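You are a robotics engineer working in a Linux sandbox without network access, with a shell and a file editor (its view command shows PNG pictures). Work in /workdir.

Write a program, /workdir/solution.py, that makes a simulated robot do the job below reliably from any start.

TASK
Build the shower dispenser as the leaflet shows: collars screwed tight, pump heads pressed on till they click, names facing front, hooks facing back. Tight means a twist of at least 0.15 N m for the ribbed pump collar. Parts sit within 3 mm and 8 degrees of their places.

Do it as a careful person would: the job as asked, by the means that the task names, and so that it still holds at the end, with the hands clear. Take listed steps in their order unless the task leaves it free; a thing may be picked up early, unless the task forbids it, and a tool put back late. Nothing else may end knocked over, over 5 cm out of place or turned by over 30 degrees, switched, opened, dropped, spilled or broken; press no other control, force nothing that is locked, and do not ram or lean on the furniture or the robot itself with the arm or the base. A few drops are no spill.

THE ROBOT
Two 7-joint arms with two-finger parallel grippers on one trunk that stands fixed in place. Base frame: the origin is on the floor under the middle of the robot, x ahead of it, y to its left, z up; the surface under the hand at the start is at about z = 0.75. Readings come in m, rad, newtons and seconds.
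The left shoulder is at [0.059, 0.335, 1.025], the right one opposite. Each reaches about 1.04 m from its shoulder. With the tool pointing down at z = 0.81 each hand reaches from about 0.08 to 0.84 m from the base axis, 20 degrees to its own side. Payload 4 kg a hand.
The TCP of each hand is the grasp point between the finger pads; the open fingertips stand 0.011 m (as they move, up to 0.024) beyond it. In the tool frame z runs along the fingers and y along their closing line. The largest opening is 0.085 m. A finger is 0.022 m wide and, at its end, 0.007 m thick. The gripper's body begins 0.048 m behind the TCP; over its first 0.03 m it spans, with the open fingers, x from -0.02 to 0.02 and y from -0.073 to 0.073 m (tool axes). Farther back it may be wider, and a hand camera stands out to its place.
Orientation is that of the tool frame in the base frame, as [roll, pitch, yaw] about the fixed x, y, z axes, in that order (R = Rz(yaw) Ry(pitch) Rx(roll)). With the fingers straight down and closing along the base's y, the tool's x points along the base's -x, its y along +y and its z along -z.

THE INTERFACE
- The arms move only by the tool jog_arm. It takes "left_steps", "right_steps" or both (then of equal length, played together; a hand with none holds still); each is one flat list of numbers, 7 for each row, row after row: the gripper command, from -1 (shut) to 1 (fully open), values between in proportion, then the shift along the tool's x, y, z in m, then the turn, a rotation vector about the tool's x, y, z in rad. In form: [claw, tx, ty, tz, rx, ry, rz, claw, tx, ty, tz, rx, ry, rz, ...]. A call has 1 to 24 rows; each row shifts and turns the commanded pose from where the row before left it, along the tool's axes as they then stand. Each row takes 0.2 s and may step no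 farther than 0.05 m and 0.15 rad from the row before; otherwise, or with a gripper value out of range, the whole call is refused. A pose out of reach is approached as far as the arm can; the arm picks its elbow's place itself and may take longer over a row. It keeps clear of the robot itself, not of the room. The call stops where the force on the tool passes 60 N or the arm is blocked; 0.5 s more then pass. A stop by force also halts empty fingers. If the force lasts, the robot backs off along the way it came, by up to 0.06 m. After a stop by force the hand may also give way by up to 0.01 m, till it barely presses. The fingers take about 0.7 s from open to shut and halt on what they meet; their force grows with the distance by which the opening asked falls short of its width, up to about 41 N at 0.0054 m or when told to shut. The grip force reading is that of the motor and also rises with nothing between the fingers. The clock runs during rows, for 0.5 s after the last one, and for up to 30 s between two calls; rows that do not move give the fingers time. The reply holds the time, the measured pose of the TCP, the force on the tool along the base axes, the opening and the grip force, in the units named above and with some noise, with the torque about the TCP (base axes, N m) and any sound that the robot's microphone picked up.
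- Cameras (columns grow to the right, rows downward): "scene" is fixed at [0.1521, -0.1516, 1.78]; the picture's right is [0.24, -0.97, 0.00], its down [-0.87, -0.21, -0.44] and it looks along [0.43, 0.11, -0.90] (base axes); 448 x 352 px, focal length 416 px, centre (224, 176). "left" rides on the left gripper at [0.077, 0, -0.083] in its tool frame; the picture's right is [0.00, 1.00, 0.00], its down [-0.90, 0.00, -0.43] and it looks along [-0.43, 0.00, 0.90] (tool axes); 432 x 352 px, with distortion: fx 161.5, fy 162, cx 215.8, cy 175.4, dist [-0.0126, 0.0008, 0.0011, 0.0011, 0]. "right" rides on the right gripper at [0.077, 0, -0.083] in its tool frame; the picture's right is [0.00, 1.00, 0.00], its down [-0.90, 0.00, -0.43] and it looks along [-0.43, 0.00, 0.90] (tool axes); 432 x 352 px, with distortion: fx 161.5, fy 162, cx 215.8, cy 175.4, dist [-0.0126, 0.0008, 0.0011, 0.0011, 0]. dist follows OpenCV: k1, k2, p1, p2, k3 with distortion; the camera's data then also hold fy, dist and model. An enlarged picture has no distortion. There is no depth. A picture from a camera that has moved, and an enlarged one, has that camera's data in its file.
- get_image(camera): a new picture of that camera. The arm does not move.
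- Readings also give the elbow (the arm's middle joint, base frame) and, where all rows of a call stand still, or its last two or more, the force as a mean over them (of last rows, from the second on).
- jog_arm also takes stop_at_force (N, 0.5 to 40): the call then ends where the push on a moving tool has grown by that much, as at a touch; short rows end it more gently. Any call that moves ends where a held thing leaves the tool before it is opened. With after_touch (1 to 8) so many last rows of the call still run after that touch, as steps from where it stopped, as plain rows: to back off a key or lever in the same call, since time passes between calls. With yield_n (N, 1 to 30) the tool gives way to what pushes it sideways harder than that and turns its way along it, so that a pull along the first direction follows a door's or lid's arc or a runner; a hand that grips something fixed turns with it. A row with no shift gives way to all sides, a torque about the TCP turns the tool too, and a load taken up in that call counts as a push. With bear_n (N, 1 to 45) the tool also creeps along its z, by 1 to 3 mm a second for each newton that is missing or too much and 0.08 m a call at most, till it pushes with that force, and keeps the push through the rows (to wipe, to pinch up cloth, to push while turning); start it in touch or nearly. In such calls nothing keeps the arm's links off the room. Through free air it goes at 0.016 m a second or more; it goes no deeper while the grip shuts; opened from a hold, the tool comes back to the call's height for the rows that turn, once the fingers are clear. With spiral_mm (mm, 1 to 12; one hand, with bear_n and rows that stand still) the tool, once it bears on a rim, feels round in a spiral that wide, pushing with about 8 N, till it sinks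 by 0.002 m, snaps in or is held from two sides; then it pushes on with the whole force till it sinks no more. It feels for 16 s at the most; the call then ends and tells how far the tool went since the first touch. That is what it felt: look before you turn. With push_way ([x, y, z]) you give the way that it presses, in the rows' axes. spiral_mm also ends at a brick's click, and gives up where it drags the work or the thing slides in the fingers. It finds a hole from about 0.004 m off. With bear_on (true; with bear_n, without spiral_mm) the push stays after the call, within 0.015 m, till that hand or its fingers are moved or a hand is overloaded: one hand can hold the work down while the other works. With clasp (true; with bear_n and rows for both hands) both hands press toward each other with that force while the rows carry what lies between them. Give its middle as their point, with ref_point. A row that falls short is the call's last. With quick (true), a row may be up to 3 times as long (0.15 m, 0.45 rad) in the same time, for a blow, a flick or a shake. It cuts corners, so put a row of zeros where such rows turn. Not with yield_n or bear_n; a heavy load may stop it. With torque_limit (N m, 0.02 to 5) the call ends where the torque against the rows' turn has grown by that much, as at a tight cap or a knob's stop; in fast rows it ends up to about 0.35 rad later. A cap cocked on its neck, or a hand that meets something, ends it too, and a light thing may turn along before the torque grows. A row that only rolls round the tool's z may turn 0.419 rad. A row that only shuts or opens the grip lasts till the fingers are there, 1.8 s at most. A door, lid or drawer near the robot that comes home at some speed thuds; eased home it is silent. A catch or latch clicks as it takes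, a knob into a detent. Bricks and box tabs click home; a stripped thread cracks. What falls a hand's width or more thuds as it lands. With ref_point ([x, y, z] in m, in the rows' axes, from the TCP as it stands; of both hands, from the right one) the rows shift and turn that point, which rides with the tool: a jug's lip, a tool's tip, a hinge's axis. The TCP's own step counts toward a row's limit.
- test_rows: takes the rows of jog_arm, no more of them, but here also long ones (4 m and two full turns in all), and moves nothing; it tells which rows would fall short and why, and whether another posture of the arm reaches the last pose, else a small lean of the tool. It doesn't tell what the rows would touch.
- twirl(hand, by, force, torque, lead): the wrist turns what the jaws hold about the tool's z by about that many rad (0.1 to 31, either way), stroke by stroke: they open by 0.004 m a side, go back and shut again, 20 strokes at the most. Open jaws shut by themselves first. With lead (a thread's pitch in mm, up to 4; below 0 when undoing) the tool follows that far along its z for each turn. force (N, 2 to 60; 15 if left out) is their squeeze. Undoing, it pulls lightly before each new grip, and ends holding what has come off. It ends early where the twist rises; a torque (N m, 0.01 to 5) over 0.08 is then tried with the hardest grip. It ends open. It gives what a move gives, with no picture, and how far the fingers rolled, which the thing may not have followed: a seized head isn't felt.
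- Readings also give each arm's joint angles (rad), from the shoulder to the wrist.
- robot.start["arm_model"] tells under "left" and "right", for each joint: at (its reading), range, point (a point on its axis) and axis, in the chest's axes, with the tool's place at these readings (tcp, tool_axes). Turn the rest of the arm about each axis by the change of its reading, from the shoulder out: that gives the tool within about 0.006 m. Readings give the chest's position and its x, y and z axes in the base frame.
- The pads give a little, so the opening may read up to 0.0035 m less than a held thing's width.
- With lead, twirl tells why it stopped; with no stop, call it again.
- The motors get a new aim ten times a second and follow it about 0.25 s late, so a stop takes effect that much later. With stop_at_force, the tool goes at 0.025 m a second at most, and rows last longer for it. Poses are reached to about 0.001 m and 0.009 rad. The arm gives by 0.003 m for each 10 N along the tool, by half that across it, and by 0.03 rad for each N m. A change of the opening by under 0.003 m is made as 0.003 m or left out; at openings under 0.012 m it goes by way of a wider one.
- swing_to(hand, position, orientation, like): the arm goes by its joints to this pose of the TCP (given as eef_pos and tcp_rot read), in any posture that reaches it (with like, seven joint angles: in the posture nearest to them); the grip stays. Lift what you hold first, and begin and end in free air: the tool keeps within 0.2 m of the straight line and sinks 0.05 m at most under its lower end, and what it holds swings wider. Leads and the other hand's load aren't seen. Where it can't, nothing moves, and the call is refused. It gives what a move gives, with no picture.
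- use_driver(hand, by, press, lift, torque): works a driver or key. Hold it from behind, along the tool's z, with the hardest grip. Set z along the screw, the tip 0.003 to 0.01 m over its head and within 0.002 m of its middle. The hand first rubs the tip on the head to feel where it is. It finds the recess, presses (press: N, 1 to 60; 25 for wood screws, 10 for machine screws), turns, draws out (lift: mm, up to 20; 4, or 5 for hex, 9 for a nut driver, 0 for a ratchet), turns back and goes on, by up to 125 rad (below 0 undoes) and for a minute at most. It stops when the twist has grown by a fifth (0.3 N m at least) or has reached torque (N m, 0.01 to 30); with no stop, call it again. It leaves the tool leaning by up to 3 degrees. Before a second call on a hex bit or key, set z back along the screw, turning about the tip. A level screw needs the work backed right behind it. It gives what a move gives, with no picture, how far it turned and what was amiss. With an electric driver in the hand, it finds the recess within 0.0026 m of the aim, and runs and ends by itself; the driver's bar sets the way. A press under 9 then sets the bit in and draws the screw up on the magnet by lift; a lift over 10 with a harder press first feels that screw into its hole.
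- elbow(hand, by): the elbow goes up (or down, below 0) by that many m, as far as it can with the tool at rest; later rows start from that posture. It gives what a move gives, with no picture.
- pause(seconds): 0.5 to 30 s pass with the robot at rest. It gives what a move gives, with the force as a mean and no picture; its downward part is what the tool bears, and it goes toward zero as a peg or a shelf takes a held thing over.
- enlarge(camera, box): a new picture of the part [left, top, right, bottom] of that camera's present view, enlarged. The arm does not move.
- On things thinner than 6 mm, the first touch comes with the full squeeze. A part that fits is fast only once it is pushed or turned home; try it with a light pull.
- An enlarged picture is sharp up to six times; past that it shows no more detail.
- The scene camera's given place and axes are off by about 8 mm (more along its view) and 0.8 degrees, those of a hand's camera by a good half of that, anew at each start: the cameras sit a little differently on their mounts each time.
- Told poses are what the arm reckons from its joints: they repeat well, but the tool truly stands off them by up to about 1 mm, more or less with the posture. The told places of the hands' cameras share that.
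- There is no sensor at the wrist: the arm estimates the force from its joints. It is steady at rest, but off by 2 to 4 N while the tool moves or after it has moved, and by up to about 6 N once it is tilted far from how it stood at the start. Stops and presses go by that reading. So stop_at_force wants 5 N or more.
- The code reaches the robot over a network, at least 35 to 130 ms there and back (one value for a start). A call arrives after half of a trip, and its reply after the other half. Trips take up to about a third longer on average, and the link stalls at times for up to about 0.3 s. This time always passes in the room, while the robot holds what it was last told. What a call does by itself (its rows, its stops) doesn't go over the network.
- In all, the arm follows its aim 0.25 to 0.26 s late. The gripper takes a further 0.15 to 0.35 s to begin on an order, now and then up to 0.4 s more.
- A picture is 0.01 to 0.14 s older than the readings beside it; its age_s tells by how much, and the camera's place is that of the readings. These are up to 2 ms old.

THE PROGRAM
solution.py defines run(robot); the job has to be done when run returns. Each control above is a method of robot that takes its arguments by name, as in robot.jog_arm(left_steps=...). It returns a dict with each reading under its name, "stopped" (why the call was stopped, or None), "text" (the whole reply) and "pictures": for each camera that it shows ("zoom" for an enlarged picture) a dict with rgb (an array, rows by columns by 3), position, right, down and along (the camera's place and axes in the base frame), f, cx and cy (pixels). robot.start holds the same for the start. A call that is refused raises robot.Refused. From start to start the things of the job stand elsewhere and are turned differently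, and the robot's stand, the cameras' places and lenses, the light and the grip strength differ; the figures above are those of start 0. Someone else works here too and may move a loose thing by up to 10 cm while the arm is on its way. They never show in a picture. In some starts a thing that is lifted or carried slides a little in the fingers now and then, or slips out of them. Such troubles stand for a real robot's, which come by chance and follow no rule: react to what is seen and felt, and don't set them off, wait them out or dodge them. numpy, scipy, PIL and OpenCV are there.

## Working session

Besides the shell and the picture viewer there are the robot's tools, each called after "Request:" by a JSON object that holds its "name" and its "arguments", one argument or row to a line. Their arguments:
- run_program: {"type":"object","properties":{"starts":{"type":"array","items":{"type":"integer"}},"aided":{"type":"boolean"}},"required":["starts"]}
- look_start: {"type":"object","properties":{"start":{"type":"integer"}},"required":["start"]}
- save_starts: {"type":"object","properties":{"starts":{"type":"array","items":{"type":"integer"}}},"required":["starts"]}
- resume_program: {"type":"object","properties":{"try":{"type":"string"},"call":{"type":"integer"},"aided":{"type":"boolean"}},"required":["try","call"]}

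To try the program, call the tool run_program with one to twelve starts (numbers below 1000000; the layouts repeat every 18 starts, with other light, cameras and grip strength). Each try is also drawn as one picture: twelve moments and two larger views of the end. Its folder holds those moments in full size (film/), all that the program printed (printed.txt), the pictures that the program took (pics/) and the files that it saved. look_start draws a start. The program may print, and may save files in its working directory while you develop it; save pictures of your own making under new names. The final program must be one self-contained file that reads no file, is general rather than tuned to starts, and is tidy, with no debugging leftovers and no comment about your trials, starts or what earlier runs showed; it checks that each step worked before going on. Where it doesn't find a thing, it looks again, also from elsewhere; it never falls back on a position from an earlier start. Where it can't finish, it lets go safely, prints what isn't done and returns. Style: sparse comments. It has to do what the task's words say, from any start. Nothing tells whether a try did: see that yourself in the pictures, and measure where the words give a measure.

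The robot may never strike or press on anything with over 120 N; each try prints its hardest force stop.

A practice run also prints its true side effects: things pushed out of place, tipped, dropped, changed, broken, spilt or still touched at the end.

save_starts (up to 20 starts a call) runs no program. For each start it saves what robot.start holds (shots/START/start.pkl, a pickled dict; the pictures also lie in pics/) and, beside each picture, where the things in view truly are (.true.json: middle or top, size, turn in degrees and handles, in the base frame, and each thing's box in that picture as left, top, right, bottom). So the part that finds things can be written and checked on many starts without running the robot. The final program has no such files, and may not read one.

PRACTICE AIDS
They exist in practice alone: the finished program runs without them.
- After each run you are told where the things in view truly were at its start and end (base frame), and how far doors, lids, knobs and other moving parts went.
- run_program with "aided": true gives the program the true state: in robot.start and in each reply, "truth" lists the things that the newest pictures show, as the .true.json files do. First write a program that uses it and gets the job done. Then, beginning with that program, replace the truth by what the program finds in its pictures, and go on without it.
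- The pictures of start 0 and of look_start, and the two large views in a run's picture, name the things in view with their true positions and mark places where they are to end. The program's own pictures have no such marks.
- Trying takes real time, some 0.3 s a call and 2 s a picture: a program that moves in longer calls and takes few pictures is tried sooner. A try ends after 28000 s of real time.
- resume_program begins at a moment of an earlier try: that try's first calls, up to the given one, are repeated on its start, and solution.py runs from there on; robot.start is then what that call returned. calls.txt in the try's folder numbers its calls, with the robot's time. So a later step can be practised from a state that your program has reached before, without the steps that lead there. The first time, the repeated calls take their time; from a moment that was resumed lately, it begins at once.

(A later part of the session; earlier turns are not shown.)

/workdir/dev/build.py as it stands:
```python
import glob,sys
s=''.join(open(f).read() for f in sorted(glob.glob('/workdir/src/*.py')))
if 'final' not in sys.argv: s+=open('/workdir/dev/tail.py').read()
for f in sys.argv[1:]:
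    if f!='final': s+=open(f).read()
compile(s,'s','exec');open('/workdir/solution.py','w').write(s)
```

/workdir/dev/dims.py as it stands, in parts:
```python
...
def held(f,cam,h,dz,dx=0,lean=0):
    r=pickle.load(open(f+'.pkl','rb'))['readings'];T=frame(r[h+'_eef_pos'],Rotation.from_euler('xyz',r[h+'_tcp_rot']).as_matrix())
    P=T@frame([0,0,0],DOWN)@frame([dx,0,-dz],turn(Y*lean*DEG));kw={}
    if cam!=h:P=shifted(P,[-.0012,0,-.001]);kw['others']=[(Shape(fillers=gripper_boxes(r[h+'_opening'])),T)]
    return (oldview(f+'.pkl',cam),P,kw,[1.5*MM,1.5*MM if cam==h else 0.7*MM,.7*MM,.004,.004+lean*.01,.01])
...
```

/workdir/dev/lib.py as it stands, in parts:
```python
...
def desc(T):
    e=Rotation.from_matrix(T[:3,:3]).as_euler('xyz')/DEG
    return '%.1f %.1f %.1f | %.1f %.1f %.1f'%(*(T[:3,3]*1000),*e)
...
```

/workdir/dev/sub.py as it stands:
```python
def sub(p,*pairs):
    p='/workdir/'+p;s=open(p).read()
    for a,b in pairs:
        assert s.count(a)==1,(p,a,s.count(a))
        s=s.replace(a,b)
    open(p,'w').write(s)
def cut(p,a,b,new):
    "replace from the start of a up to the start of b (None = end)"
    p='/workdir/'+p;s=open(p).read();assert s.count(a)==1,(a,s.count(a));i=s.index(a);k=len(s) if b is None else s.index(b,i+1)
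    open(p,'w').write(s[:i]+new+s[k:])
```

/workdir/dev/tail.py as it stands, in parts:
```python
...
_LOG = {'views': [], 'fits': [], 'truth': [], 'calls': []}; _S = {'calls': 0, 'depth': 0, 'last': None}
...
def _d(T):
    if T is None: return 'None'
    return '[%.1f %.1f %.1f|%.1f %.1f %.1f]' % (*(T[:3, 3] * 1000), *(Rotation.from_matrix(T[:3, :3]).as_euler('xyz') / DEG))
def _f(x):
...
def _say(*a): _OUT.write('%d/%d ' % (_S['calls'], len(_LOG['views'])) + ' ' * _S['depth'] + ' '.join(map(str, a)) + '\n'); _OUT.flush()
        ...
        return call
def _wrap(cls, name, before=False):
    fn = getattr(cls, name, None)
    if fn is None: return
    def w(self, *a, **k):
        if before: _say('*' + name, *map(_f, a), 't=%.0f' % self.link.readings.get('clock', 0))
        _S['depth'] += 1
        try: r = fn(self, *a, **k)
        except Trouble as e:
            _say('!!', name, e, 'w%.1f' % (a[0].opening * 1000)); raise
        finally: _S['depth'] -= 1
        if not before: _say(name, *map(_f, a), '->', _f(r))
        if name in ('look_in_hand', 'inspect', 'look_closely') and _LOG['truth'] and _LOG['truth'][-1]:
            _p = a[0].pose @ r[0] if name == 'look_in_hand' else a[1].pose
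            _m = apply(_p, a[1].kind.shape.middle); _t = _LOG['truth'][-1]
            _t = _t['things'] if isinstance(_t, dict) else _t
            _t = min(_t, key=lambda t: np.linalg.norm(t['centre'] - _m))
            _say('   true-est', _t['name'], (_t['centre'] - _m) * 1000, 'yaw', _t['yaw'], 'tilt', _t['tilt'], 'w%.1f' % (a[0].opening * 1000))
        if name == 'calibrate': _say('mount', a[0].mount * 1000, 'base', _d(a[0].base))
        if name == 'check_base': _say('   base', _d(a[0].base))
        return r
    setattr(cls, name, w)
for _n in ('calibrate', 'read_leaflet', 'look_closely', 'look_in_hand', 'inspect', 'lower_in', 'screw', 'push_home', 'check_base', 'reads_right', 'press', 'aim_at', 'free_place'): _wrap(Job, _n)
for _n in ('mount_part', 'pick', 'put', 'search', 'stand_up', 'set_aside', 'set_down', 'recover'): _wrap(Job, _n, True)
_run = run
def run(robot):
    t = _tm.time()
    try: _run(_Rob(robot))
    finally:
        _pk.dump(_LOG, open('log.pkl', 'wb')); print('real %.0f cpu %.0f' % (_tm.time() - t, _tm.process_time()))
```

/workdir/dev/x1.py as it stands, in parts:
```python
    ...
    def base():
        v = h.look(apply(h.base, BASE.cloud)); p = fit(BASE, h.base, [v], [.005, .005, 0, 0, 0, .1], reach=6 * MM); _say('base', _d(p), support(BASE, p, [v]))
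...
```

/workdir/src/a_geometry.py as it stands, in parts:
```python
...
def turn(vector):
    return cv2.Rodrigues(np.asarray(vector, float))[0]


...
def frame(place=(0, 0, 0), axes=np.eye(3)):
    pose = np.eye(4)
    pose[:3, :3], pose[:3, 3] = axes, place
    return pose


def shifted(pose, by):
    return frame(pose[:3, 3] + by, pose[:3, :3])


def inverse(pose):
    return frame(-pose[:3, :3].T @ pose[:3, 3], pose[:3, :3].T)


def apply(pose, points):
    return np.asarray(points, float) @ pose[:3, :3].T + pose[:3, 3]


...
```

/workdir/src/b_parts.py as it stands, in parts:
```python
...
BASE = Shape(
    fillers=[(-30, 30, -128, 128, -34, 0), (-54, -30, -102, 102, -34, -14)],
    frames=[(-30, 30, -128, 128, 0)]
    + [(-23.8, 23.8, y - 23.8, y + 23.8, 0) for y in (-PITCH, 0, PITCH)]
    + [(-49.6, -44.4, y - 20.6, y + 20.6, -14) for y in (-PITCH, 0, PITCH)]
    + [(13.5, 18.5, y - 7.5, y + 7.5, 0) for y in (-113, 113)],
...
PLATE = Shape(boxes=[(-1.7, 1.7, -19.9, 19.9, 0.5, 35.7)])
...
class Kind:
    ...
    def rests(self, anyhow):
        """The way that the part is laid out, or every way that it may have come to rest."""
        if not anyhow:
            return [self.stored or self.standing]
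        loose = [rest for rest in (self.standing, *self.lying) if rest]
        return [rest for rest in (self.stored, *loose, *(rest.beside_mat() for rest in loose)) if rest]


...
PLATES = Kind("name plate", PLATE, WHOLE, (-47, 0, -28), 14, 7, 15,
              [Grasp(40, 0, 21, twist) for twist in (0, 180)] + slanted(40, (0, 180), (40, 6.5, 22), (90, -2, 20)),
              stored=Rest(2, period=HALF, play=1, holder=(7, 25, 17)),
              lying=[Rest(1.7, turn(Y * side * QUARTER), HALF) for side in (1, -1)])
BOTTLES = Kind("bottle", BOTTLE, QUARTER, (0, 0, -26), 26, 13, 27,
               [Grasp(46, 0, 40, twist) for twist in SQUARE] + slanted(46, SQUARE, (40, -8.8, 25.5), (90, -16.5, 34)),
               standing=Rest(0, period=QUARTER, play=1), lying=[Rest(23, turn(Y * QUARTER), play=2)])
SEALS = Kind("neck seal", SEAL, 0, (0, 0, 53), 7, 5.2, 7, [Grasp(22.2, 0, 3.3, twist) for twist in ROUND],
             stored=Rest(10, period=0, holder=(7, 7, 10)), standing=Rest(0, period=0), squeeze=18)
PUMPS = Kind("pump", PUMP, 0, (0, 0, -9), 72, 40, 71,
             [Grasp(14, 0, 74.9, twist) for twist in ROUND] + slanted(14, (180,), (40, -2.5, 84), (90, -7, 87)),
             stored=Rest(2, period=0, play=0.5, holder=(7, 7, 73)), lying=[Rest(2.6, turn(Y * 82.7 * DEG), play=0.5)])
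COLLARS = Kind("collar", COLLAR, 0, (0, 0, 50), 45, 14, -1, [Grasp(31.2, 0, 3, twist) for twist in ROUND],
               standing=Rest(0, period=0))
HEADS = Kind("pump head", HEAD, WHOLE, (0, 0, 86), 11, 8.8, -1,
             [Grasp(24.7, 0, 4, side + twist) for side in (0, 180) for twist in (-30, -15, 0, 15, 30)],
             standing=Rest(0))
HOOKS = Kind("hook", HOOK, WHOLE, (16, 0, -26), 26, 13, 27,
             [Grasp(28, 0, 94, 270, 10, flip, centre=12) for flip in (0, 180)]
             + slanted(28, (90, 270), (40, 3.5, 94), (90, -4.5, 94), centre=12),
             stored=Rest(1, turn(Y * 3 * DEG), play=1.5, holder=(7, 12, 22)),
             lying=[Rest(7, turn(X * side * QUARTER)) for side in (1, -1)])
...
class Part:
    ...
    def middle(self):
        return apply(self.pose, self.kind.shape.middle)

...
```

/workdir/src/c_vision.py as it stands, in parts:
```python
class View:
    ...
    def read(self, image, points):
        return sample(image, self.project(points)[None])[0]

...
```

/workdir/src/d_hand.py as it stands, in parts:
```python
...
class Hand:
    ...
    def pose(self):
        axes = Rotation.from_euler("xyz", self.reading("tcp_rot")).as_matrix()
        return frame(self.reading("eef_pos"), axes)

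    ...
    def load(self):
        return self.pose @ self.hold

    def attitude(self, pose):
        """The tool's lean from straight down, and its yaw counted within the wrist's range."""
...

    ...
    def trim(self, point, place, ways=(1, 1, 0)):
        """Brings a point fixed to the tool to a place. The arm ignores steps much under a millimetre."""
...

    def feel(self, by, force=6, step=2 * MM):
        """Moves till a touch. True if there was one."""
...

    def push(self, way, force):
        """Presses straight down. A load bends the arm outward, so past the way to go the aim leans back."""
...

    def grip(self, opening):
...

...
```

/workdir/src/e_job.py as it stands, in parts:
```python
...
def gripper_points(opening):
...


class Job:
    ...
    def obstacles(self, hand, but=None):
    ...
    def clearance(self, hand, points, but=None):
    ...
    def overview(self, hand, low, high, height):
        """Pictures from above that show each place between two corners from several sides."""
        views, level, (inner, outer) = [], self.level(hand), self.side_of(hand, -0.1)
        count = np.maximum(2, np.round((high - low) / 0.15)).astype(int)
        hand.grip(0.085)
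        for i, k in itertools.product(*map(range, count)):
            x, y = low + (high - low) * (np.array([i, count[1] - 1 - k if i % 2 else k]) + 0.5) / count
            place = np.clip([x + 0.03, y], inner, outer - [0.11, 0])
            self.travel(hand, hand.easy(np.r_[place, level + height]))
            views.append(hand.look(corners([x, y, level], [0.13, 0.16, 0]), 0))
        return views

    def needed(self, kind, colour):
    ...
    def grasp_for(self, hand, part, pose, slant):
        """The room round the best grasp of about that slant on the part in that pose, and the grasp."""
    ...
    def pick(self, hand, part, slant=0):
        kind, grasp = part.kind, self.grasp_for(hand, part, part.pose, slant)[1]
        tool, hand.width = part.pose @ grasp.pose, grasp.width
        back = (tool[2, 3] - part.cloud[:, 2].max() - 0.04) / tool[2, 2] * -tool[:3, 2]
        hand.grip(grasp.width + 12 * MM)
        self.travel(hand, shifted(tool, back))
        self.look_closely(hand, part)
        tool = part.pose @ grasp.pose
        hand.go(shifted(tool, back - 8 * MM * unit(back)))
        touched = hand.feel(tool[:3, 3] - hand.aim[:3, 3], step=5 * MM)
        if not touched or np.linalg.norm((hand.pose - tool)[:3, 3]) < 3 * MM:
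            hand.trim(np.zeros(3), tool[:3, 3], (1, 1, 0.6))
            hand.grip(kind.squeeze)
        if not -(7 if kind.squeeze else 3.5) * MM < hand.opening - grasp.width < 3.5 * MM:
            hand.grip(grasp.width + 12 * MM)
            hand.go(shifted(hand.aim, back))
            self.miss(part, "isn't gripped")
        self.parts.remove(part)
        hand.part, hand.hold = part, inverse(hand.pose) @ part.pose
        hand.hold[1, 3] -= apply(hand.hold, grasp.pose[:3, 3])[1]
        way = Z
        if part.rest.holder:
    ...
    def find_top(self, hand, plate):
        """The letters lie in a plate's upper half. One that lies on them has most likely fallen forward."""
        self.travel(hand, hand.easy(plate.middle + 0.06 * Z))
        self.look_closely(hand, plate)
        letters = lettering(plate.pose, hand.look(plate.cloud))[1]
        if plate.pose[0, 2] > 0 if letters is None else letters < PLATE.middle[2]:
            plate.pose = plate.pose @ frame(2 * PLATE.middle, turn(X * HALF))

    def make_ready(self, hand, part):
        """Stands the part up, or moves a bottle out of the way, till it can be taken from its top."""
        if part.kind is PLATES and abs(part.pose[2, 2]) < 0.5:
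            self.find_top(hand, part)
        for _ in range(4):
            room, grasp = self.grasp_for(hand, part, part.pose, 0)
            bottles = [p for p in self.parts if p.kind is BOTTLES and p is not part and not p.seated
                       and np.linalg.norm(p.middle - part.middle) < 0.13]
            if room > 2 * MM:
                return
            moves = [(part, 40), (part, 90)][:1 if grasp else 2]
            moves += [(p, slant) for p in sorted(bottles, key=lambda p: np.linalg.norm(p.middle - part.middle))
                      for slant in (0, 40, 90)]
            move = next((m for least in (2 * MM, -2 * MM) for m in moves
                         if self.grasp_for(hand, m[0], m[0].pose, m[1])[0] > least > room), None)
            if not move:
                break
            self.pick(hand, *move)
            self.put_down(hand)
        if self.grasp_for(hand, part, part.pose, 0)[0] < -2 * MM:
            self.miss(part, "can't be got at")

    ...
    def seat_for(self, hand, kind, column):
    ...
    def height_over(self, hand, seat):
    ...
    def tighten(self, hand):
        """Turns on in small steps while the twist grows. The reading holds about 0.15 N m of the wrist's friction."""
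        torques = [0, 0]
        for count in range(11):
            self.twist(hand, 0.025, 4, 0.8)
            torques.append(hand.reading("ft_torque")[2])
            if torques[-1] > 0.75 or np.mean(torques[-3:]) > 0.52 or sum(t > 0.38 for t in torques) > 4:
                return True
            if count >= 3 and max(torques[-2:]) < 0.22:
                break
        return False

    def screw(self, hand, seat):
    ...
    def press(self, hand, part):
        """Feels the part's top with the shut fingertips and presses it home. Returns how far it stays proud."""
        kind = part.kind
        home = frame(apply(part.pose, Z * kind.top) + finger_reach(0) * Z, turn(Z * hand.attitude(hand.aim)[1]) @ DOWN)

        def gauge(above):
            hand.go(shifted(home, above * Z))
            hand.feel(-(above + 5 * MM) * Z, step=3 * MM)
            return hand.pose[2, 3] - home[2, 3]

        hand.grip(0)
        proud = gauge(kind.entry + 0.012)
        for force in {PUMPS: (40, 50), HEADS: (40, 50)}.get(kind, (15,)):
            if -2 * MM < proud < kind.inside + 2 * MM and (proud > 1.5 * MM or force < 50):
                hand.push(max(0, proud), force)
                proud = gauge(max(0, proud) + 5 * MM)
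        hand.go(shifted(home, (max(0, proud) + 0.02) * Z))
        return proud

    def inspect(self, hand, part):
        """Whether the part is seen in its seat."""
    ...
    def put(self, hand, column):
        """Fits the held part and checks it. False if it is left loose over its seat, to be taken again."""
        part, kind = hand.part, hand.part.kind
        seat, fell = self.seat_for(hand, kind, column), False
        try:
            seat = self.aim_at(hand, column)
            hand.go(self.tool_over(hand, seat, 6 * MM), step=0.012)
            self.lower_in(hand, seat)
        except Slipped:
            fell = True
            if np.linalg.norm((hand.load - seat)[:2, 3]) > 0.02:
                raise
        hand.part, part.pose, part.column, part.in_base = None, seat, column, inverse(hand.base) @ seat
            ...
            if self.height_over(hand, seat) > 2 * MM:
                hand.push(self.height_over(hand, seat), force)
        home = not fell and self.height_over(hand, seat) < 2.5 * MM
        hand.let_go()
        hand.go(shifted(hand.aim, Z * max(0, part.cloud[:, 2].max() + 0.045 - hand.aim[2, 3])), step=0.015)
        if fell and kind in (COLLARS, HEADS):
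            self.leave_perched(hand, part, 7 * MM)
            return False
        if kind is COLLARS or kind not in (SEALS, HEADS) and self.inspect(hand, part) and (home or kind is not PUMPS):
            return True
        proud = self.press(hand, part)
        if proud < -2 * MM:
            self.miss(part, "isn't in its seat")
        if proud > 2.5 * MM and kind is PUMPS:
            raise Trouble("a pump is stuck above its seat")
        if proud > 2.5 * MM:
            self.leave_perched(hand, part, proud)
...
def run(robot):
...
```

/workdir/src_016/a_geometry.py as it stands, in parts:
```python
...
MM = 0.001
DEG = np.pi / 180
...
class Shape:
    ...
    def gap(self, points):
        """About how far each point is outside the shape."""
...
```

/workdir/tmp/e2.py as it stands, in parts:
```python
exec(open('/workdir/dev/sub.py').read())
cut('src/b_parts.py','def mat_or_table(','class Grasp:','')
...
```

```bash
cd /workdir; python3 - <<'EOF'
exec(open('/workdir/dev/sub.py').read())
sub('src/e_job.py',
("""        hand.grip(0.085)
        for i, k""","""        for i, k"""),
("""level + height]))
            views""","""level + height]))
            if hand.claw < 1:
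                hand.grip(0.085)
            views"""),
("""            hand.feel(-(above + 5 * MM) * Z, step=3 * MM)""","""            hand.feel((home - hand.aim)[:3, 3] - 5 * MM * Z, step=3 * MM)"""),
("""            if -2 * MM < proud < kind.inside + 2 * MM and (proud > 1.5 * MM or force < 50):
                hand.push(max(0, proud), force)
                proud = gauge(max(0, proud) + 5 * MM)
""","""            if not -2 * MM < proud < kind.inside + 2 * MM:
                break
            hand.push(max(0, proud), force)
            proud = gauge(max(0, proud) + 5 * MM)
            if proud < 1.5 * MM and (kind is not HEADS or "snap" in self.link.heard):
                break
"""),
("""        seat, fell = self.seat_for(hand, kind, column), False
""","""        seat, fell, self.link.heard = self.seat_for(hand, kind, column), False, ""
"""),
("kind is COLLARS or kind not in (SEALS, HEADS) and self.inspect(hand, part) and (home or kind is not PUMPS):","kind is COLLARS or home and kind not in (SEALS, HEADS) and self.inspect(hand, part):"),
(""" or sum(t > 0.38 for t in torques) > 4:
                return True
            if count >= 3 and max(torques[-2:]) < 0.22:
                break
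        return False
""",""" or sum(t > 0.28 for t in torques) > 5:
                return True
            if count >= 3 and max(torques[-2:]) < 0.22:
                return False
        return np.mean(torques[-3:]) > 0.3
"""),
("""        if plate.pose[0, 2] > 0 if letters is None else letters < PLATE.middle[2]:
""","""        upside_down = plate.pose[0, 2] > 0 if letters is None else letters < PLATE.middle[2]
        if upside_down:
"""))
cut('dev/tail.py',"def _wrap(","_run = run",'''def _wrap(cls, name, before=False):
    fn = getattr(cls, name)
    def w(self, *a, **k):
        if before: _say('*' + name, *map(_f, a), 't=%.0f' % self.link.readings.get('clock', 0))
        _S['depth'] += 1
        try: r = fn(self, *a, **k)
        except Trouble as e:
            _say('!!', name, e, 'w%.1f' % (a[0].opening * 1000), _d(a[0].pose)); raise
        finally: _S['depth'] -= 1
        h = a[0]
        if name == 'look_in_hand': _say('LIH', h.part, 'q%.2f' % h.part.quality, _d(h.hold), 'w%.1f' % (h.opening * 1000))
        elif name == 'aim_at': _say('seat', _d(r))
        elif name == 'lower_in': _say('lower_in over %.1f' % (self.height_over(h, a[1]) * 1000), 'off', (h.load - a[1])[:2, 3] * 1000)
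        elif name == 'screw': _say('screw over %.1f' % (self.height_over(h, a[1]) * 1000))
        elif name == 'check_base': _say('base', r, 'q%.2f' % _LOG['fits'][-1]['q'], _d(h.base))
        elif not before: _say(name, *map(_f, a[1:]), '->', _f(r))
        if name in ('look_in_hand', 'inspect', 'look_closely') and _LOG['truth'] and _LOG['truth'][-1]:
            _q, _p = (h.part, h.load) if name == 'look_in_hand' else (a[1], a[1].pose)
            _m = apply(_p, _q.kind.shape.middle); _t = _LOG['truth'][-1]
            _t = _t['things'] if isinstance(_t, dict) else _t
            _t = min(_t, key=lambda t: np.linalg.norm(t['centre'] - _m) + (_q.kind.name.split()[-1] != t['name'].split()[-1]))
            _say('   true-est', _t['name'], (_t['centre'] - _m) * 1000, 'yaw', _t['yaw'], 'tilt', _t['tilt'])
        if name == 'calibrate': _say('mount', h.mount * 1000, 'base', _d(h.base))
        return r
    setattr(cls, name, w)
for _n in ('calibrate', 'read_leaflet', 'look_closely', 'look_in_hand', 'inspect', 'lower_in', 'screw', 'check_base', 'press', 'aim_at', 'free_place', 'find_top'): _wrap(Job, _n)
for _n in ('mount_part', 'pick', 'put', 'search', 'put_down', 'survey'): _wrap(Job, _n, True)
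''')
EOF
cat > dev/plan_test.py <<'EOF'
# true layouts for offline checks
exec(open('/workdir/dev/lib.py').read())
import json,time
class Rob:
    def __init__(s,n): s.start=pickle.load(open(f'/workdir/shots/{n}/start.pkl','rb'))
def scene(n):
    T={}
    for f in glob.glob(f'/workdir/shots/{n}/pics/*.true.json'):
        for t in json.load(open(f))['things']: T[(t['name'],tuple(t['centre']))]=t
    by=[t['centre'][1] for t in T.values() if t['name']=='orange name plate'][0]-.18
    j=Job(Rob(n));j.site=j.left.base=j.right.base=frame([.541,by,.794])
    for t in T.values():
        if 'bottle' in t['name']:
            rest=BOTTLES.lying[0] if t['tilt']>80 else BOTTLES.standing
            A=turn(Z*t['yaw']*DEG)@rest.axes
            j.parts.append(Part(BOTTLES,frame(t['centre']-A@[0,0,.043],A),rest,1,t['name'].split()[0]))
    for c,y in (('orange',.18),('blue',.26),('green',.34)):
        j.parts+=[Part(PLATES,frame([.455,by+y,.762]),PLATES.stored,1,c),Part(SEALS,frame([.535,by+y,.77]),SEALS.stored,1)]
    for y in (.19,.27,.35):
        j.parts+=[Part(k,frame([x,by-y,z]),k.rests(False)[0],1) for k,x,z in((PUMPS,.44,.762),(HEADS,.52,.76),(COLLARS,.59,.76))]
    j.parts+=[Part(HOOKS,frame([.665,by-y,.761],turn(Y*3*DEG)),HOOKS.stored,1) for y in (.23,.31)]
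    return j
EOF
cat > dev/mock.py <<'EOF'
# kinematic mock: checks control flow, row limits and clearances with vision replaced by the truth
# usage: mock.py LAYOUT[:kindword:seed] ...   (kindword: that kind is dropped once on its way)
exec(open('/workdir/dev/plan_test.py').read())
import copy
class Mock:
    class Refused(Exception): pass
    def __init__(s,n,drop=None,seed=0):
        s.w=scene(n);s.r=dict(Rob(n).start);s.r.pop('pictures',None);s.start=dict(s.r);s.calls=0;s.pics=0;s.held={};s.worst={};s.where='';s.rows=0
        s.T={h:frame(s.r[h+'_eef_pos'],Rotation.from_euler('xyz',s.r[h+'_tcp_rot']).as_matrix()) for h in('left','right')};s.open={'left':.085,'right':.085};s.spin=0
        s.drop=drop;s.rng=np.random.default_rng(int(seed));s.carry=0;s.skip=s.rng.integers(2);s.homes=[(p.kind,p.pose[:3,3].copy()) for p in s.w.parts if p.rest.holder]
    def contact(s,h):
        if h in s.held:
            p,hold=s.held[h];P=s.T[h]@hold;b=apply(inverse(s.w.left.base),P[:3,3])
            if abs(b[1])<.125 and abs(b[0])<.06: return b[2]<p.kind.seat[2]+(.008 if p.kind is COLLARS else 0)
            if any(k is p.kind and np.linalg.norm((P[:3,3]-a)[:2])<.004 for k,a in s.homes): return P[2,3]<.76+p.kind.stored.height
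            return apply(P,p.kind.shape.cloud)[:,2].min()<.7605
        if s.open[h]<.005:
            tip=s.T[h][:3,3]-Z*.024
            return tip[2]<.794 or any(p.kind.shape.gap(apply(inverse(p.pose),tip[None]))<0 for p in s.w.parts)
    def land(s,p):
        for i in range(999):
            rest=(p.kind.lying or [p.kind.standing]);rest=rest[s.rng.integers(len(rest))];A=turn(Z*s.rng.uniform(0,7))@rest.axes
            P=frame([*(p.middle[:2]+s.rng.normal(0,.02+i*.001,2)-(A@p.kind.shape.middle)[:2]),.76+rest.height],A)
            if s.w.clearance(s.w.left,apply(P,p.kind.shape.cloud),p)>.003: break
        p.pose,p.rest=P,rest;print('  dropped',p,desc(P))
    def jog_arm(s,left_steps=None,right_steps=None,**o):
        h='left' if left_steps else 'right';rows=np.reshape(left_steps or right_steps,(-1,7));s.calls+=1;stop=None;s.r['heard']=''
        assert len(rows)<=24
        for r in rows:
            s.rows+=1
            assert np.linalg.norm(r[1:4])<=.05 and (np.linalg.norm(r[4:])<=.15 or np.linalg.norm(r[1:6])<1e-6 and abs(r[6])<=.419),r
            want=(r[0]+1)*.0425;T=s.T[h]
            if h in s.held and want>s.open[h]:
                p=s.held.pop(h)[0];s.spin=0 if s.spin>15.7 else s.spin;s.carry=0
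                if s.where.startswith('put_down'): print('  put down',p,desc(p.pose),'tool',desc(T))
            if h not in s.held:
                was=s.open[h];s.open[h]=want
                if want<.019 and was>want:
                    for p in s.w.parts:
                        if p.kind.shape.gap(apply(inverse(p.pose),apply(T,[[x,0,z] for z in np.arange(0,.021,.002) for x in(-.008,0,.008)]))).min()<0: s.held[h]=(p,inverse(T)@p.pose);s.open[h]=p.kind.grasps[0].width
            if 'torque_limit' in o:
                s.spin+=r[6]
                if s.spin>15.7+o['torque_limit']: stop='torque';break
            for k in range(8):
                if 'stop_at_force' in o and np.linalg.norm(r[4:])<1e-6:
                    s.T[h]=shifted(T,T[:3,:3]@r[1:4]*(k+1)/8)
                    if s.contact(h): stop='touch';s.r['heard']='snap' if o['stop_at_force']>20 else '';break
            if not stop: s.T[h]=T@frame(r[1:4],turn(r[4:]))
            pts=apply(s.T[h],gripper_points(s.open[h]))
            if h in s.held:
                p,hold=s.held[h];p.pose=s.T[h]@hold
                if 'stop_at_force' not in o and 'bear_n' not in o and not s.where.startswith(('lower','pick','screw')): pts=np.vstack([pts,p.cloud])
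                s.carry+=s.where.startswith('travel')
                if s.drop and p.kind.name.endswith(s.drop) and s.carry==9:
                    s.carry+=1;s.skip-=1
                    if s.skip<0: s.drop=None;s.land(p);del s.held[h];s.open[h]=want;s.carry=0;stop='it has left the tool'
            H=getattr(s.w,h);key=(s.where,'REACH');s.worst[key]=min(s.worst.get(key,1),.738-np.linalg.norm(s.T[h][:3,3]-.3095*s.T[h][:3,2]-H.shoulder)+.012*s.where.startswith('trav'))
            key=(s.where,'FLOOR');s.worst[key]=min(s.worst.get(key,1),apply(s.T[h],gripper_points(s.open[h]))[:,2].min()-.76)
            for q,(sh,at) in zip([str(p) for p in s.w.parts]+['base','sheet'],s.w.obstacles(s.w.left)):
                if h in s.held and at is s.held[h][0].pose: continue
                g=sh.gap(apply(inverse(at),pts)).min();key=(s.where,q.split()[-1]);s.worst[key]=min(s.worst.get(key,1),g)
            if stop:break
        for h in s.T:
            s.r[h+'_eef_pos']=s.T[h][:3,3].copy();s.r[h+'_tcp_rot']=Rotation.from_matrix(s.T[h][:3,:3]).as_euler('xyz');s.r[h+'_opening']=s.open[h]
            H=s.w.left if h=='left' else s.w.right;s.r[h+'_joint angles']=[0]*6+[2.5-H.side*H.attitude(s.T[h])[1]]
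        s.r['right_ft_torque']=[0,0,.13+max(0,s.spin-15.7)]
        return dict(s.r,stopped=stop,text='')
    def pause(s,seconds): return dict(s.r,stopped=None,text='')
    def enlarge(s,camera,box):
        s.pics+=1;C=s.T[camera]@Hand.CAMERA
        return dict(s.r,pictures=dict(zoom=dict(rgb=np.random.randint(90,110,(88,108,3),np.uint8),position=C[:3,3],right=C[:3,0],down=C[:3,1],along=C[:3,2],f=40,cx=54,cy=44)))
def fit(shape,pose,*a,**k): return M.w.left.base.copy() if shape is BASE else pose
def support(*a,**k): return .8
def colour_share(*a,**k): return 1
def candidates(*a,**k): return [(1,M.w.left.base.copy())]
def held_pose(kind,hold,view): return hold,.8
def spot(kind,level,views,low,high,colour=None,others=(),*a,**k):
    return [copy.copy(p) for p in M.w.parts if p.kind is kind and p.colour==colour and (p.middle[:2]>low).all() and (p.middle[:2]<high).all() and not any(sh is kind.shape and np.linalg.norm((at-p.pose)[:3,3])<.012 for sh,at in others)]
lettering=lambda *a:(-1,.025)
Job.read_leaflet=lambda s,h:('orange','green','blue')
def tag(n):
    f=getattr(Job,n)
    def w(s,*a,**k):
        old=M.where;p=next((x for x in a if isinstance(x,Part)),a[0].part);M.where=n+' '+(p.kind.name.split()[-1] if p else '')
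        try:return f(s,*a,**k)
        finally:M.where=old
    setattr(Job,n,w)
for n in('travel','pick','put','lower_in','screw','press','put_down','calibrate'):tag(n)
for a in sys.argv[1:]:
    a=a.split(':');M=Mock(int(a[0]),*a[1:]);t=time.time();run(M)
    print(a,'calls',M.calls,'rows',M.rows,'pics',M.pics,'%.0fs'%(time.time()-t),{' / '.join(k):round(v*1000) for k,v in M.worst.items() if v<(.012 if k[0].startswith('trav') else .002) and not(k[0].startswith(('press','calib')) and v>-.001)},flush=True)
EOF
python3 dev/build.py && export OMP_NUM_THREADS=1 && (timeout 550 python3 dev/mock.py 0 6 > tmp/m1.txt 2>&1 & timeout 550 python3 dev/mock.py 12 11 > tmp/m2.txt 2>&1; wait; cat tmp/m1.txt tmp/m2.txt)
```

```text
['0'] calls 381 rows 2992 pics 129 32s {'lower_in seal / bottle': -1, 'pick pump / pump': 2, 'put pump / pump': 1}
  put down orange bottle 621.0 115.0 758.9 | -0.0 -0.0 -0.0 tool 616.0 115.0 800.8 | -180.0 40.0 180.0
['6'] calls 393 rows 3083 pics 132 34s {'pick bottle / FLOOR': -4, 'lower_in seal / bottle': -1, 'pick pump / pump': 2, 'put pump / pump': 1}
['12'] calls 383 rows 3028 pics 129 32s {'lower_in seal / bottle': -1, 'pick pump / pump': 2, 'put pump / pump': 1, 'travel hook / head': 6, 'travel hook / collar': 10}
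  put down green bottle 661.0 125.0 758.9 | 0.0 -0.0 -180.0 tool 656.0 125.0 800.8 | 180.0 -40.0 0.0
['11'] calls 393 rows 3094 pics 132 34s {'travel  / bottle': 10, 'travel bottle / sheet': 8, 'lower_in seal / bottle': -1, 'pick pump / pump': 2, 'put pump / pump': 1}
```

```bash
cd /workdir; python3 - <<'EOF'
exec(open('/workdir/dev/sub.py').read())
sub('src/e_job.py',
("""        touched = hand.feel(tool[:3, 3] - hand.aim[:3, 3], step=5 * MM)
        if not touched or np.linalg.norm((hand.pose - tool)[:3, 3]) < 3 * MM:
            hand.trim(np.zeros(3), tool[:3, 3], (1, 1, 0.6))
            hand.grip(kind.squeeze)
""","""        if not hand.feel((tool - hand.aim)[:3, 3], step=5 * MM):
            hand.trim(np.zeros(3), tool[:3, 3], (1, 1, 0.6))
        if np.linalg.norm((hand.pose - tool)[:3, 3]) < (8 if kind is BOTTLES else 3) * MM:
            hand.grip(kind.squeeze)
"""))
EOF
export OMP_NUM_THREADS=1; (timeout 570 python3 dev/mock.py 1 2 3 4 5 7 8 9 10 13 14 15 16 17 > tmp/m1.txt 2>&1 & timeout 570 python3 dev/mock.py 0:bottle:1 3:bottle:2 12:bottle:3 2:bottle:4 7:bottle:5 1:plate:1 2:plate:2 4:pump:1 12:pump:2 5:hook:1 0:hook:2 3:head:1 > tmp/m2.txt 2>&1; wait; cat tmp/m1.txt tmp/m2.txt | sed "s/'lower_in seal \/ bottle': -1,\? \?//; s/'pick pump \/ pump': 2, //; s/'put pump \/ pump': 1//")
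```

```text
['1'] calls 382 rows 2991 pics 129 33s {}
['2'] calls 380 rows 2974 pics 129 31s {'travel plate / bottle': 10, }
['3'] calls 381 rows 2982 pics 129 31s {}
['4'] calls 382 rows 2993 pics 129 30s {}
['5'] calls 381 rows 2990 pics 129 31s {}
['7'] calls 381 rows 2994 pics 129 30s {}
  put down blue bottle 661.0 235.0 758.9 | -0.0 0.0 -120.0 tool 663.5 239.4 800.8 | -180.0 40.0 60.0
['8'] calls 394 rows 3113 pics 132 31s {'pick bottle / FLOOR': -4, }
['9'] calls 383 rows 2996 pics 129 27s {}
Looking again, as the green name plate isn't gripped.
Looking again, as the green name plate isn't gripped.
Looking again, as the green name plate isn't gripped.
Looking again, as the green name plate isn't gripped.
Looking again, as the green name plate isn't gripped.
Looking again, as the green name plate isn't gripped.
Stopped, as a name plate can't be fitted. Not done: the middle name plate, the left name plate, the right bottle, the middle bottle, the left bottle, the right neck seal, the middle neck seal, the left neck seal, the left pump, the middle pump, the right pump, the left collar, the middle collar, the right collar, the left pump head, the middle pump head, the right pump head, the left hook, the right hook
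['10'] calls 141 rows 1194 pics 63 8s {'pick plate / plate': -1}
['13'] calls 384 rows 3027 pics 129 26s {}
['14'] calls 382 rows 2991 pics 129 26s {'travel  / bottle': 10, 'travel plate / bottle': 9, }
['15'] calls 382 rows 2993 pics 129 25s {}
['16'] calls 381 rows 2991 pics 129 26s {}
['17'] calls 381 rows 2976 pics 129 26s {'travel plate / bottle': 11, }
/workdir/dev/mock.py:56: UserWarning: Gimbal lock detected. Setting third angle to zero since it is not possible to uniquely determine all angles.
  if s.skip<0: s.drop=None;s.land(p);del s.held[h];s.open[h]=want;s.carry=0;stop='it has left the tool'
/workdir/src/d_hand.py:10: UserWarning: Gimbal lock detected. Setting third angle to zero since it is not possible to uniquely determine all angles.
  self.readings = getattr(self.robot, control)(**arguments)
  dropped blue bottle 555.7 270.1 783.0 | -21.2 90.0 0.0
Looking again, as the blue bottle has slipped out.
  put down blue bottle 698.8 213.2 783.3 | -150.0 90.0 0.0 tool 669.4 230.1 788.3 | 180.0 0.0 -30.0
  put down blue bottle 661.1 235.2 758.9 | 0.0 0.0 -120.0 tool 663.5 239.4 800.8 | 180.0 40.0 60.0
['0', 'bottle', '1'] calls 419 rows 3277 pics 141 37s {}
  dropped green bottle 454.4 53.8 783.0 | -119.7 90.0 0.0
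Looking again, as the green bottle has slipped out.
  put down green bottle 621.0 225.0 758.9 | -0.0 -0.0 -0.0 tool 616.0 225.0 800.8 | 180.0 40.0 180.0
['3', 'bottle', '2'] calls 408 rows 3198 pics 138 34s {}
  dropped green bottle 648.2 110.1 783.0 | -95.0 90.0 0.0
Looking again, as the green bottle has slipped out.
  put down green bottle 621.0 275.0 758.9 | -0.0 0.0 -0.0 tool 616.0 275.0 800.8 | -180.0 40.0 -180.0
['12', 'bottle', '3'] calls 410 rows 3236 pics 138 33s {, 'travel hook / head': 6, 'travel hook / collar': 10}
  dropped green bottle 703.6 37.5 783.0 | 154.9 90.0 0.0
Looking again, as the green bottle has slipped out.
  put down green bottle 621.0 245.0 758.9 | 0.0 -0.0 -0.0 tool 616.0 245.0 800.8 | 180.0 40.0 180.0
['2', 'bottle', '4'] calls 408 rows 3210 pics 138 33s {'travel plate / bottle': 10, }
  dropped green bottle 595.7 99.1 783.0 | 36.0 90.0 0.0
Looking again, as the green bottle has slipped out.
  put down green bottle 661.0 291.3 783.3 | -90.0 90.0 0.0 tool 661.0 325.3 788.3 | 180.0 0.0 90.0
  put down green bottle 621.0 335.3 758.9 | -0.0 -0.0 -90.0 tool 621.0 340.0 800.8 | -180.0 40.0 90.0
['7', 'bottle', '5'] calls 422 rows 3329 pics 141 37s {}
  dropped blue name plate 453.4 209.4 761.7 | 29.0 -90.0 0.0
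Looking again, as the blue name plate has slipped out.
Looking again, as the blue name plate isn't gripped.
Looking again, as the blue name plate isn't gripped.
Looking again, as the blue name plate isn't gripped.
Looking again, as the blue name plate isn't gripped.
Looking again, as the blue name plate isn't gripped.
Stopped, as a name plate can't be fitted. Not done: the right name plate, the middle name plate, the left name plate, the right bottle, the middle bottle, the left bottle, the right neck seal, the middle neck seal, the left neck seal, the left pump, the middle pump, the right pump, the left collar, the middle collar, the right collar, the left pump head, the middle pump head, the right pump head, the left hook, the right hook
['1', 'plate', '1'] calls 132 rows 1185 pics 69 9s {'pick plate / FLOOR': -1, 'pick plate / plate': -2}
  dropped green name plate 427.3 200.9 761.7 | 67.8 90.0 0.0
Looking again, as the green name plate has slipped out.
  put down orange bottle 621.0 205.0 758.9 | 0.0 0.0 -120.0 tool 621.0 205.0 820.4 | -180.0 0.0 -120.0
Looking again, as the green name plate can't be got at.
Looking again, as the green name plate can't be got at.
Looking again, as the green name plate can't be got at.
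Looking again, as the green name plate can't be got at.
Looking again, as the green name plate can't be got at.
Stopped, as a name plate can't be fitted. Not done: the middle name plate, the left name plate, the right bottle, the middle bottle, the left bottle, the right neck seal, the middle neck seal, the left neck seal, the left pump, the middle pump, the right pump, the left collar, the middle collar, the right collar, the left pump head, the middle pump head, the right pump head, the left hook, the right hook
['2', 'plate', '2'] calls 118 rows 1043 pics 87 10s {'travel  / bottle': 0}
  dropped pump 480.1 -77.8 762.6 | 0.0 82.7 125.1
Looking again, as the pump has slipped out.
  put down pump 440.0 -165.0 761.8 | -0.0 0.0 0.0 tool 426.8 -165.0 864.5 | 180.0 -40.0 -0.0
['4', 'pump', '1'] calls 409 rows 3230 pics 138 33s {'travel pump / plate': 12, }
  dropped pump 458.4 -166.0 762.6 | -0.0 82.7 119.7
Looking again, as the pump has slipped out.
  put down pump 440.0 -115.0 761.8 | -0.0 0.0 0.0 tool 426.8 -115.0 864.5 | 180.0 -40.0 0.0
['12', 'pump', '2'] calls 410 rows 3261 pics 138 27s {, 'travel hook / head': 6, 'travel hook / collar': 10}
  dropped hook 644.6 -261.7 767.0 | -90.0 0.0 21.2
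Looking again, as the hook has slipped out.
Looking again, as the hook isn't gripped.
Looking again, as the hook isn't gripped.
Looking again, as the hook isn't gripped.
Looking again, as the hook isn't gripped.
Looking again, as the hook isn't gripped.
Stopped, as a hook can't be fitted. Not done: the left hook, the right hook
['5', 'hook', '1'] calls 432 rows 3267 pics 146 28s {, 'pick hook / hook': -2}
  dropped hook 583.9 -496.4 767.0 | 90.0 0.0 119.7
Looking again, as the hook has slipped out.
Looking again, as the hook isn't gripped.
Looking again, as the hook isn't gripped.
Looking again, as the hook isn't gripped.
Looking again, as the hook isn't gripped.
Looking again, as the hook isn't gripped.
Stopped, as a hook can't be fitted. Not done: the right hook
['0', 'hook', '2'] calls 454 rows 3439 pics 151 28s {, 'pick hook / hook': -2}
  dropped pump head 595.4 -186.6 760.0 | 0.0 0.0 21.2
Looking again, as the pump head has slipped out.
['3', 'head', '1'] calls 394 rows 3055 pics 135 26s {}
```

```bash
cd /workdir; python3 - <<'EOF'
exec(open('/workdir/dev/sub.py').read())
sub('src/e_job.py',("plate.middle + 0.06 * Z","plate.middle + 0.13 * Z"))
cut('src/e_job.py',"""        for _ in range(4):
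            room, grasp = self.grasp_for""","""            if not move:""","""        for _ in range(4):
            room, grasp = self.grasp_for(hand, part, part.pose, 0)
            if room > 2 * MM:
                return
            others = sorted((p for p in self.parts if p.kind is BOTTLES and p is not part and not p.seated),
                            key=lambda p: np.linalg.norm(p.middle - part.middle))
            moves = [(p, slant) for p in others for slant in (0, 40, 90)
                     if np.linalg.norm(p.middle - part.middle) < 0.13]
            moves = moves + [(part, 40)] if grasp else [(part, 40), (part, 90)] + moves
            move = next(((p, slant) for least in (2 * MM, -2 * MM) for p, slant in moves
                         if self.grasp_for(hand, p, p.pose, slant)[0] > least > room), None)
""")
sub('dev/mock.py',("[[x,0,z] for z in np.arange(0,.021,.002) for x in(-.008,0,.008)]","[[x,y,z] for z in np.arange(0,.0235,.001) for x in np.arange(-.011,.012,.002) for y in ((0,) if p.kind is not HOOKS else (-.012,0,.012))]"),
("import copy","import copy,warnings;warnings.simplefilter('ignore')"))
EOF
export OMP_NUM_THREADS=1; (timeout 570 python3 dev/mock.py 10 1:plate:1 2:plate:2 3:plate:3 4:plate:4 5:plate:5 > tmp/m1.txt 2>&1 & timeout 570 python3 dev/mock.py 5:hook:1 0:hook:2 12:hook:3 7:hook:4 0:pump:3 2:pump:4 > tmp/m2.txt 2>&1; wait; cat tmp/m1.txt tmp/m2.txt | sed "s/'lower_in seal \/ bottle': -1,\? \?//; s/'pick pump \/ pump': 2, //; s/'put pump \/ pump': 1//; s/Not done.*//")
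```

```text
  put down blue bottle 621.0 295.0 758.9 | 0.0 0.0 -120.0 tool 621.0 295.0 820.4 | 180.0 0.0 60.0
['10'] calls 395 rows 3094 pics 132 29s {}
  dropped blue name plate 453.4 209.4 761.7 | 29.0 -90.0 0.0
Looking again, as the blue name plate has slipped out.
  put down blue name plate 455.0 235.0 761.9 | -0.0 0.0 180.0 tool 434.2 235.0 801.0 | 180.0 40.0 180.0
['1', 'plate', '1'] calls 410 rows 3231 pics 140 28s {'pick plate / FLOOR': 0, 'pick plate / plate': -2, 'travel plate / plate': 7, }
  dropped green name plate 427.3 200.9 761.7 | 67.8 90.0 0.0
Looking again, as the green name plate has slipped out.
  put down orange bottle 621.0 205.0 758.9 | 0.0 0.0 -120.0 tool 621.0 205.0 820.4 | -180.0 0.0 -120.0
Looking again, as the green name plate can't be got at.
Looking again, as the green name plate can't be got at.
Looking again, as the green name plate can't be got at.
Looking again, as the green name plate can't be got at.
Looking again, as the green name plate can't be got at.
Stopped, as a name plate can't be fitted. 
['2', 'plate', '2'] calls 118 rows 1023 pics 87 9s {}
  dropped green name plate 450.9 238.5 761.7 | -95.0 90.0 0.0
Looking again, as the green name plate has slipped out.
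  put down green name plate 679.1 225.0 762.2 | 180.0 90.0 0.0 tool 640.0 225.0 783.0 | 180.0 -50.0 0.0
  put down green name plate 679.1 225.0 762.1 | 180.0 90.0 0.0 tool 640.0 225.0 782.5 | 180.0 -50.0 0.0
  put down green name plate 679.1 225.0 762.2 | 180.0 90.0 0.0 tool 640.0 225.0 782.6 | 180.0 -50.0 0.0
  put down green name plate 679.1 225.0 762.1 | 180.0 90.0 0.0 tool 640.0 225.0 782.5 | 180.0 -50.0 0.0
Looking again, as the green name plate can't be got at.
  put down green name plate 679.1 225.0 762.2 | -180.0 90.0 0.0 tool 640.0 225.0 783.0 | 180.0 -50.0 0.0
  put down green name plate 679.1 225.0 762.1 | -180.0 90.0 0.0 tool 640.0 225.0 782.5 | 180.0 -50.0 0.0
  put down green name plate 679.1 225.0 762.0 | 180.0 90.0 0.0 tool 640.0 225.0 782.5 | 180.0 -50.0 0.0
  put down green name plate 679.1 225.0 762.1 | 180.0 90.0 0.0 tool 640.0 225.0 782.6 | 180.0 -50.0 0.0
Looking again, as the green name plate can't be got at.
  put down green name plate 679.1 225.0 762.2 | 180.0 90.0 0.0 tool 640.0 225.0 783.0 | 180.0 -50.0 0.0
  put down green name plate 679.1 225.0 762.1 | 180.0 90.0 0.0 tool 640.0 225.0 782.5 | 180.0 -50.0 0.0
  put down green name plate 679.1 225.0 762.0 | 180.0 90.0 0.0 tool 640.0 225.0 782.5 | 180.0 -50.0 0.0
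  put down green name plate 679.1 225.0 762.1 | 180.0 90.0 0.0 tool 640.0 225.0 782.6 | 180.0 -50.0 0.0
Looking again, as the green name plate can't be got at.
  put down green name plate 679.1 225.0 762.2 | 180.0 90.0 0.0 tool 640.0 225.0 783.0 | 180.0 -50.0 0.0
  put down green name plate 679.1 225.0 762.1 | 180.0 90.0 0.0 tool 640.0 225.0 782.5 | 180.0 -50.0 0.0
  put down green name plate 679.1 225.0 762.0 | 180.0 90.0 0.0 tool 640.0 225.0 782.5 | 180.0 -50.0 0.0
  put down green name plate 679.1 225.0 762.1 | 180.0 90.0 0.0 tool 640.0 225.0 782.6 | 180.0 -50.0 0.0
Looking again, as the green name plate can't be got at.
  put down green name plate 679.1 225.0 762.2 | 180.0 90.0 0.0 tool 640.0 225.0 783.0 | 180.0 -50.0 0.0
  put down green name plate 679.1 225.0 762.1 | 180.0 90.0 0.0 tool 640.0 225.0 782.5 | 180.0 -50.0 0.0
  put down green name plate 679.1 225.0 762.0 | 180.0 90.0 0.0 tool 640.0 225.0 782.5 | 180.0 -50.0 0.0
  put down green name plate 679.1 225.0 762.1 | 180.0 90.0 0.0 tool 640.0 225.0 782.6 | 180.0 -50.0 0.0
Looking again, as the green name plate can't be got at.
Stopped, as a name plate can't be fitted. 
['3', 'plate', '3'] calls 330 rows 2192 pics 129 29s {'pick plate / FLOOR': 0, 'put_down plate / FLOOR': 0}
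  dropped green name plate 457.9 273.4 761.7 | -154.9 -90.0 0.0
Looking again, as the green name plate has slipped out.
  put down blue bottle 621.0 385.0 758.9 | 0.0 0.0 -90.0 tool 621.0 385.0 820.4 | 180.0 0.0 90.0
Looking again, as the green name plate can't be got at.
Looking again, as the green name plate can't be got at.
Looking again, as the green name plate can't be got at.
Looking again, as the green name plate can't be got at.
Looking again, as the green name plate can't be got at.
Stopped, as a name plate can't be fitted. 
['4', 'plate', '4'] calls 120 rows 1069 pics 87 9s {}
  dropped green name plate 450.7 265.6 761.7 | -36.0 -90.0 0.0
Looking again, as the green name plate has slipped out.
Looking again, as the green name plate can't be got at.
Looking again, as the green name plate can't be got at.
Looking again, as the green name plate can't be got at.
Looking again, as the green name plate can't be got at.
Looking again, as the green name plate can't be got at.
Stopped, as a name plate can't be fitted. 
['5', 'plate', '5'] calls 90 rows 783 pics 69 6s {}
  dropped hook 644.6 -261.7 767.0 | -90.0 0.0 21.2
Looking again, as the hook has slipped out.
  put down hook 553.0 -161.0 767.5 | -90.0 -0.0 180.0 tool 541.0 -255.0 786.7 | -180.0 0.0 -90.0
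  put down hook 713.8 -318.4 767.4 | -90.0 0.0 120.0 tool 610.6 -364.1 785.7 | 180.0 -50.0 30.0
  put down hook 713.8 -318.4 767.3 | -90.0 -0.0 120.0 tool 610.6 -364.1 785.7 | -180.0 -50.0 30.0
  put down hook 713.8 -318.4 767.4 | -90.0 -0.0 120.0 tool 610.6 -364.1 785.9 | -180.0 -50.0 30.0
Looking again, as the hook can't be got at.
  put down hook 665.6 -285.0 760.8 | -0.0 -0.0 -0.0 tool 677.6 -303.7 873.0 | -180.0 40.0 -90.0
['5', 'hook', '1'] calls 461 rows 3581 pics 154 36s {, 'pick hook / hook': 0, 'put hook / hook': -1}
  dropped hook 583.9 -496.4 767.0 | 90.0 0.0 119.7
Looking again, as the hook has slipped out.
  put down hook 553.0 -499.0 767.5 | 90.0 -0.0 180.0 tool 541.0 -405.0 786.7 | 180.0 0.0 90.0
  put down hook 665.6 -354.5 760.8 | 0.0 0.0 -0.0 tool 677.6 -336.3 873.0 | -180.0 40.0 90.0
['0', 'hook', '2'] calls 418 rows 3276 pics 141 30s {'travel  / pump': 8, 'travel  / head': 2, 'travel  / collar': 12, , 'pick hook / hook': 0, 'put hook / hook': -1}
  dropped hook 588.7 -238.4 767.0 | 90.0 -0.0 95.0
Looking again, as the hook has slipped out.
  put down hook 529.0 -111.0 767.5 | 90.0 0.0 -0.0 tool 541.0 -205.0 786.7 | 180.0 0.0 90.0
  put down hook 665.6 -234.5 761.0 | 0.0 0.0 -0.0 tool 677.6 -216.3 873.2 | 180.0 40.0 90.0
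['12', 'hook', '3'] calls 420 rows 3270 pics 141 29s {, 'pick hook / hook': 0, 'travel hook / head': 6, 'travel hook / collar': 10, 'put hook / hook': -1}
  dropped hook 654.4 -243.2 767.0 | -90.0 0.0 -154.9
Looking again, as the hook has slipped out.
Looking again, as the hook can't be got at.
Looking again, as the hook can't be got at.
Looking again, as the hook can't be got at.
Looking again, as the hook can't be got at.
Looking again, as the hook can't be got at.
Stopped, as a hook can't be fitted. 
['7', 'hook', '4'] calls 445 rows 3615 pics 191 29s {}
  dropped pump 453.8 -335.1 762.6 | 0.0 82.7 95.0
Looking again, as the pump has slipped out.
  put down pump 686.8 -440.2 763.2 | 0.0 82.7 -120.0 tool 644.8 -513.1 791.6 | -180.0 -7.3 -120.0
  put down pump 439.4 -314.7 761.8 | 0.0 0.0 -30.0 tool 428.5 -308.4 864.5 | 180.0 40.0 150.0
['0', 'pump', '3'] calls 420 rows 3321 pics 141 29s {'travel pump / hook': -1, }
  dropped pump 463.9 -189.1 762.6 | 0.0 82.7 -116.4
Looking again, as the pump has slipped out.
Looking again, as the pump can't be got at.
Looking again, as the pump can't be got at.
Looking again, as the pump can't be got at.
Looking again, as the pump can't be got at.
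Looking again, as the pump can't be got at.
Stopped, as a pump can't be fitted. 
['2', 'pump', '4'] calls 257 rows 2037 pics 149 17s {'travel plate / bottle': 10, }
```

```bash
cd /workdir
for r in runs/016_*; do echo "== $r: $(grep -c 'left the tool' $r/log.txt) $(head -c 420 $r/printed.txt | tr '\n' '|')"; done
```

```text
== runs/016_start38: 1 Looking again, as no name plate is found.|Looking again, as no name plate is found.|Looking again, as no name plate is found.|Looking again, as no name plate is found.|DEV skip the orange bottle isn't where it was|DEV skip the left arm met something|Looking again, as the orange bottle isn't where it was.|Looking again, as the orange bottle isn't where it was.|Looking again, as the orange bottle isn't where it was.|Lo
== runs/016_start39: 0 DEV skip the green bottle doesn't go in|DEV skip the left arm met something|Looking again, as the neck seal isn't gripped.|Looking again, as the neck seal isn't where it was.|DEV skip the pump doesn't go in|Looking again, as the collar isn't where it was.|DEV skip the collar doesn't go in|Looking again, as the pump head isn't in its seat.|Looking again, as the pump head isn't in its seat.|Looking again, as no pump he
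== runs/016_start40: 0 DEV skip the blue bottle doesn't go in|Looking again, as the neck seal isn't gripped.|Looking again, as the neck seal isn't gripped.|real 3358 cpu 160|
== runs/016_start41: 3 Looking again, as the orange name plate isn't where it was.|DEV skip the left arm met something|DEV skip the left arm met something|Looking again, as the neck seal isn't in its seat.|Looking again, as the neck seal isn't in its seat.|Looking again, as the neck seal isn't where it was.|Looking again, as the neck seal isn't where it was.|DEV skip the neck seal isn't where it was|Looking again, as the neck seal isn't wh
== runs/016_start42: 1 DEV skip the left arm met something|Looking again, as the neck seal isn't gripped.|DEV skip the pump head stands proud of its seat|real 2738 cpu 145|
== runs/016_start43: 0 DEV skip the orange name plate doesn't go in|real 3147 cpu 132|
== runs/016_start44: 0 DEV skip the pump head stands proud of its seat|real 2919 cpu 139|
== runs/016_start45: 0 Looking again, as the neck seal isn't gripped.|real 2618 cpu 142|
== runs/016_start48: 0 real 2483 cpu 127|
== runs/016_start49: 0 Looking again, as the neck seal isn't gripped.|Looking again, as the neck seal isn't gripped.|real 2623 cpu 143|
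== runs/016_start50: 2 DEV skip the left arm met something|Looking again, as the neck seal isn't in its seat.|Looking again, as the neck seal isn't where it was.|Looking again, as the neck seal isn't where it was.|Looking again, as the neck seal isn't where it was.|DEV skip the neck seal isn't where it was|Looking again, as the neck seal isn't where it was.|Looking again, as the pump isn't in its seat.|Looking again, as the pump isn't in i
== runs/016_start54: 0 Looking again, as the neck seal isn't gripped.|real 2817 cpu 145|
```

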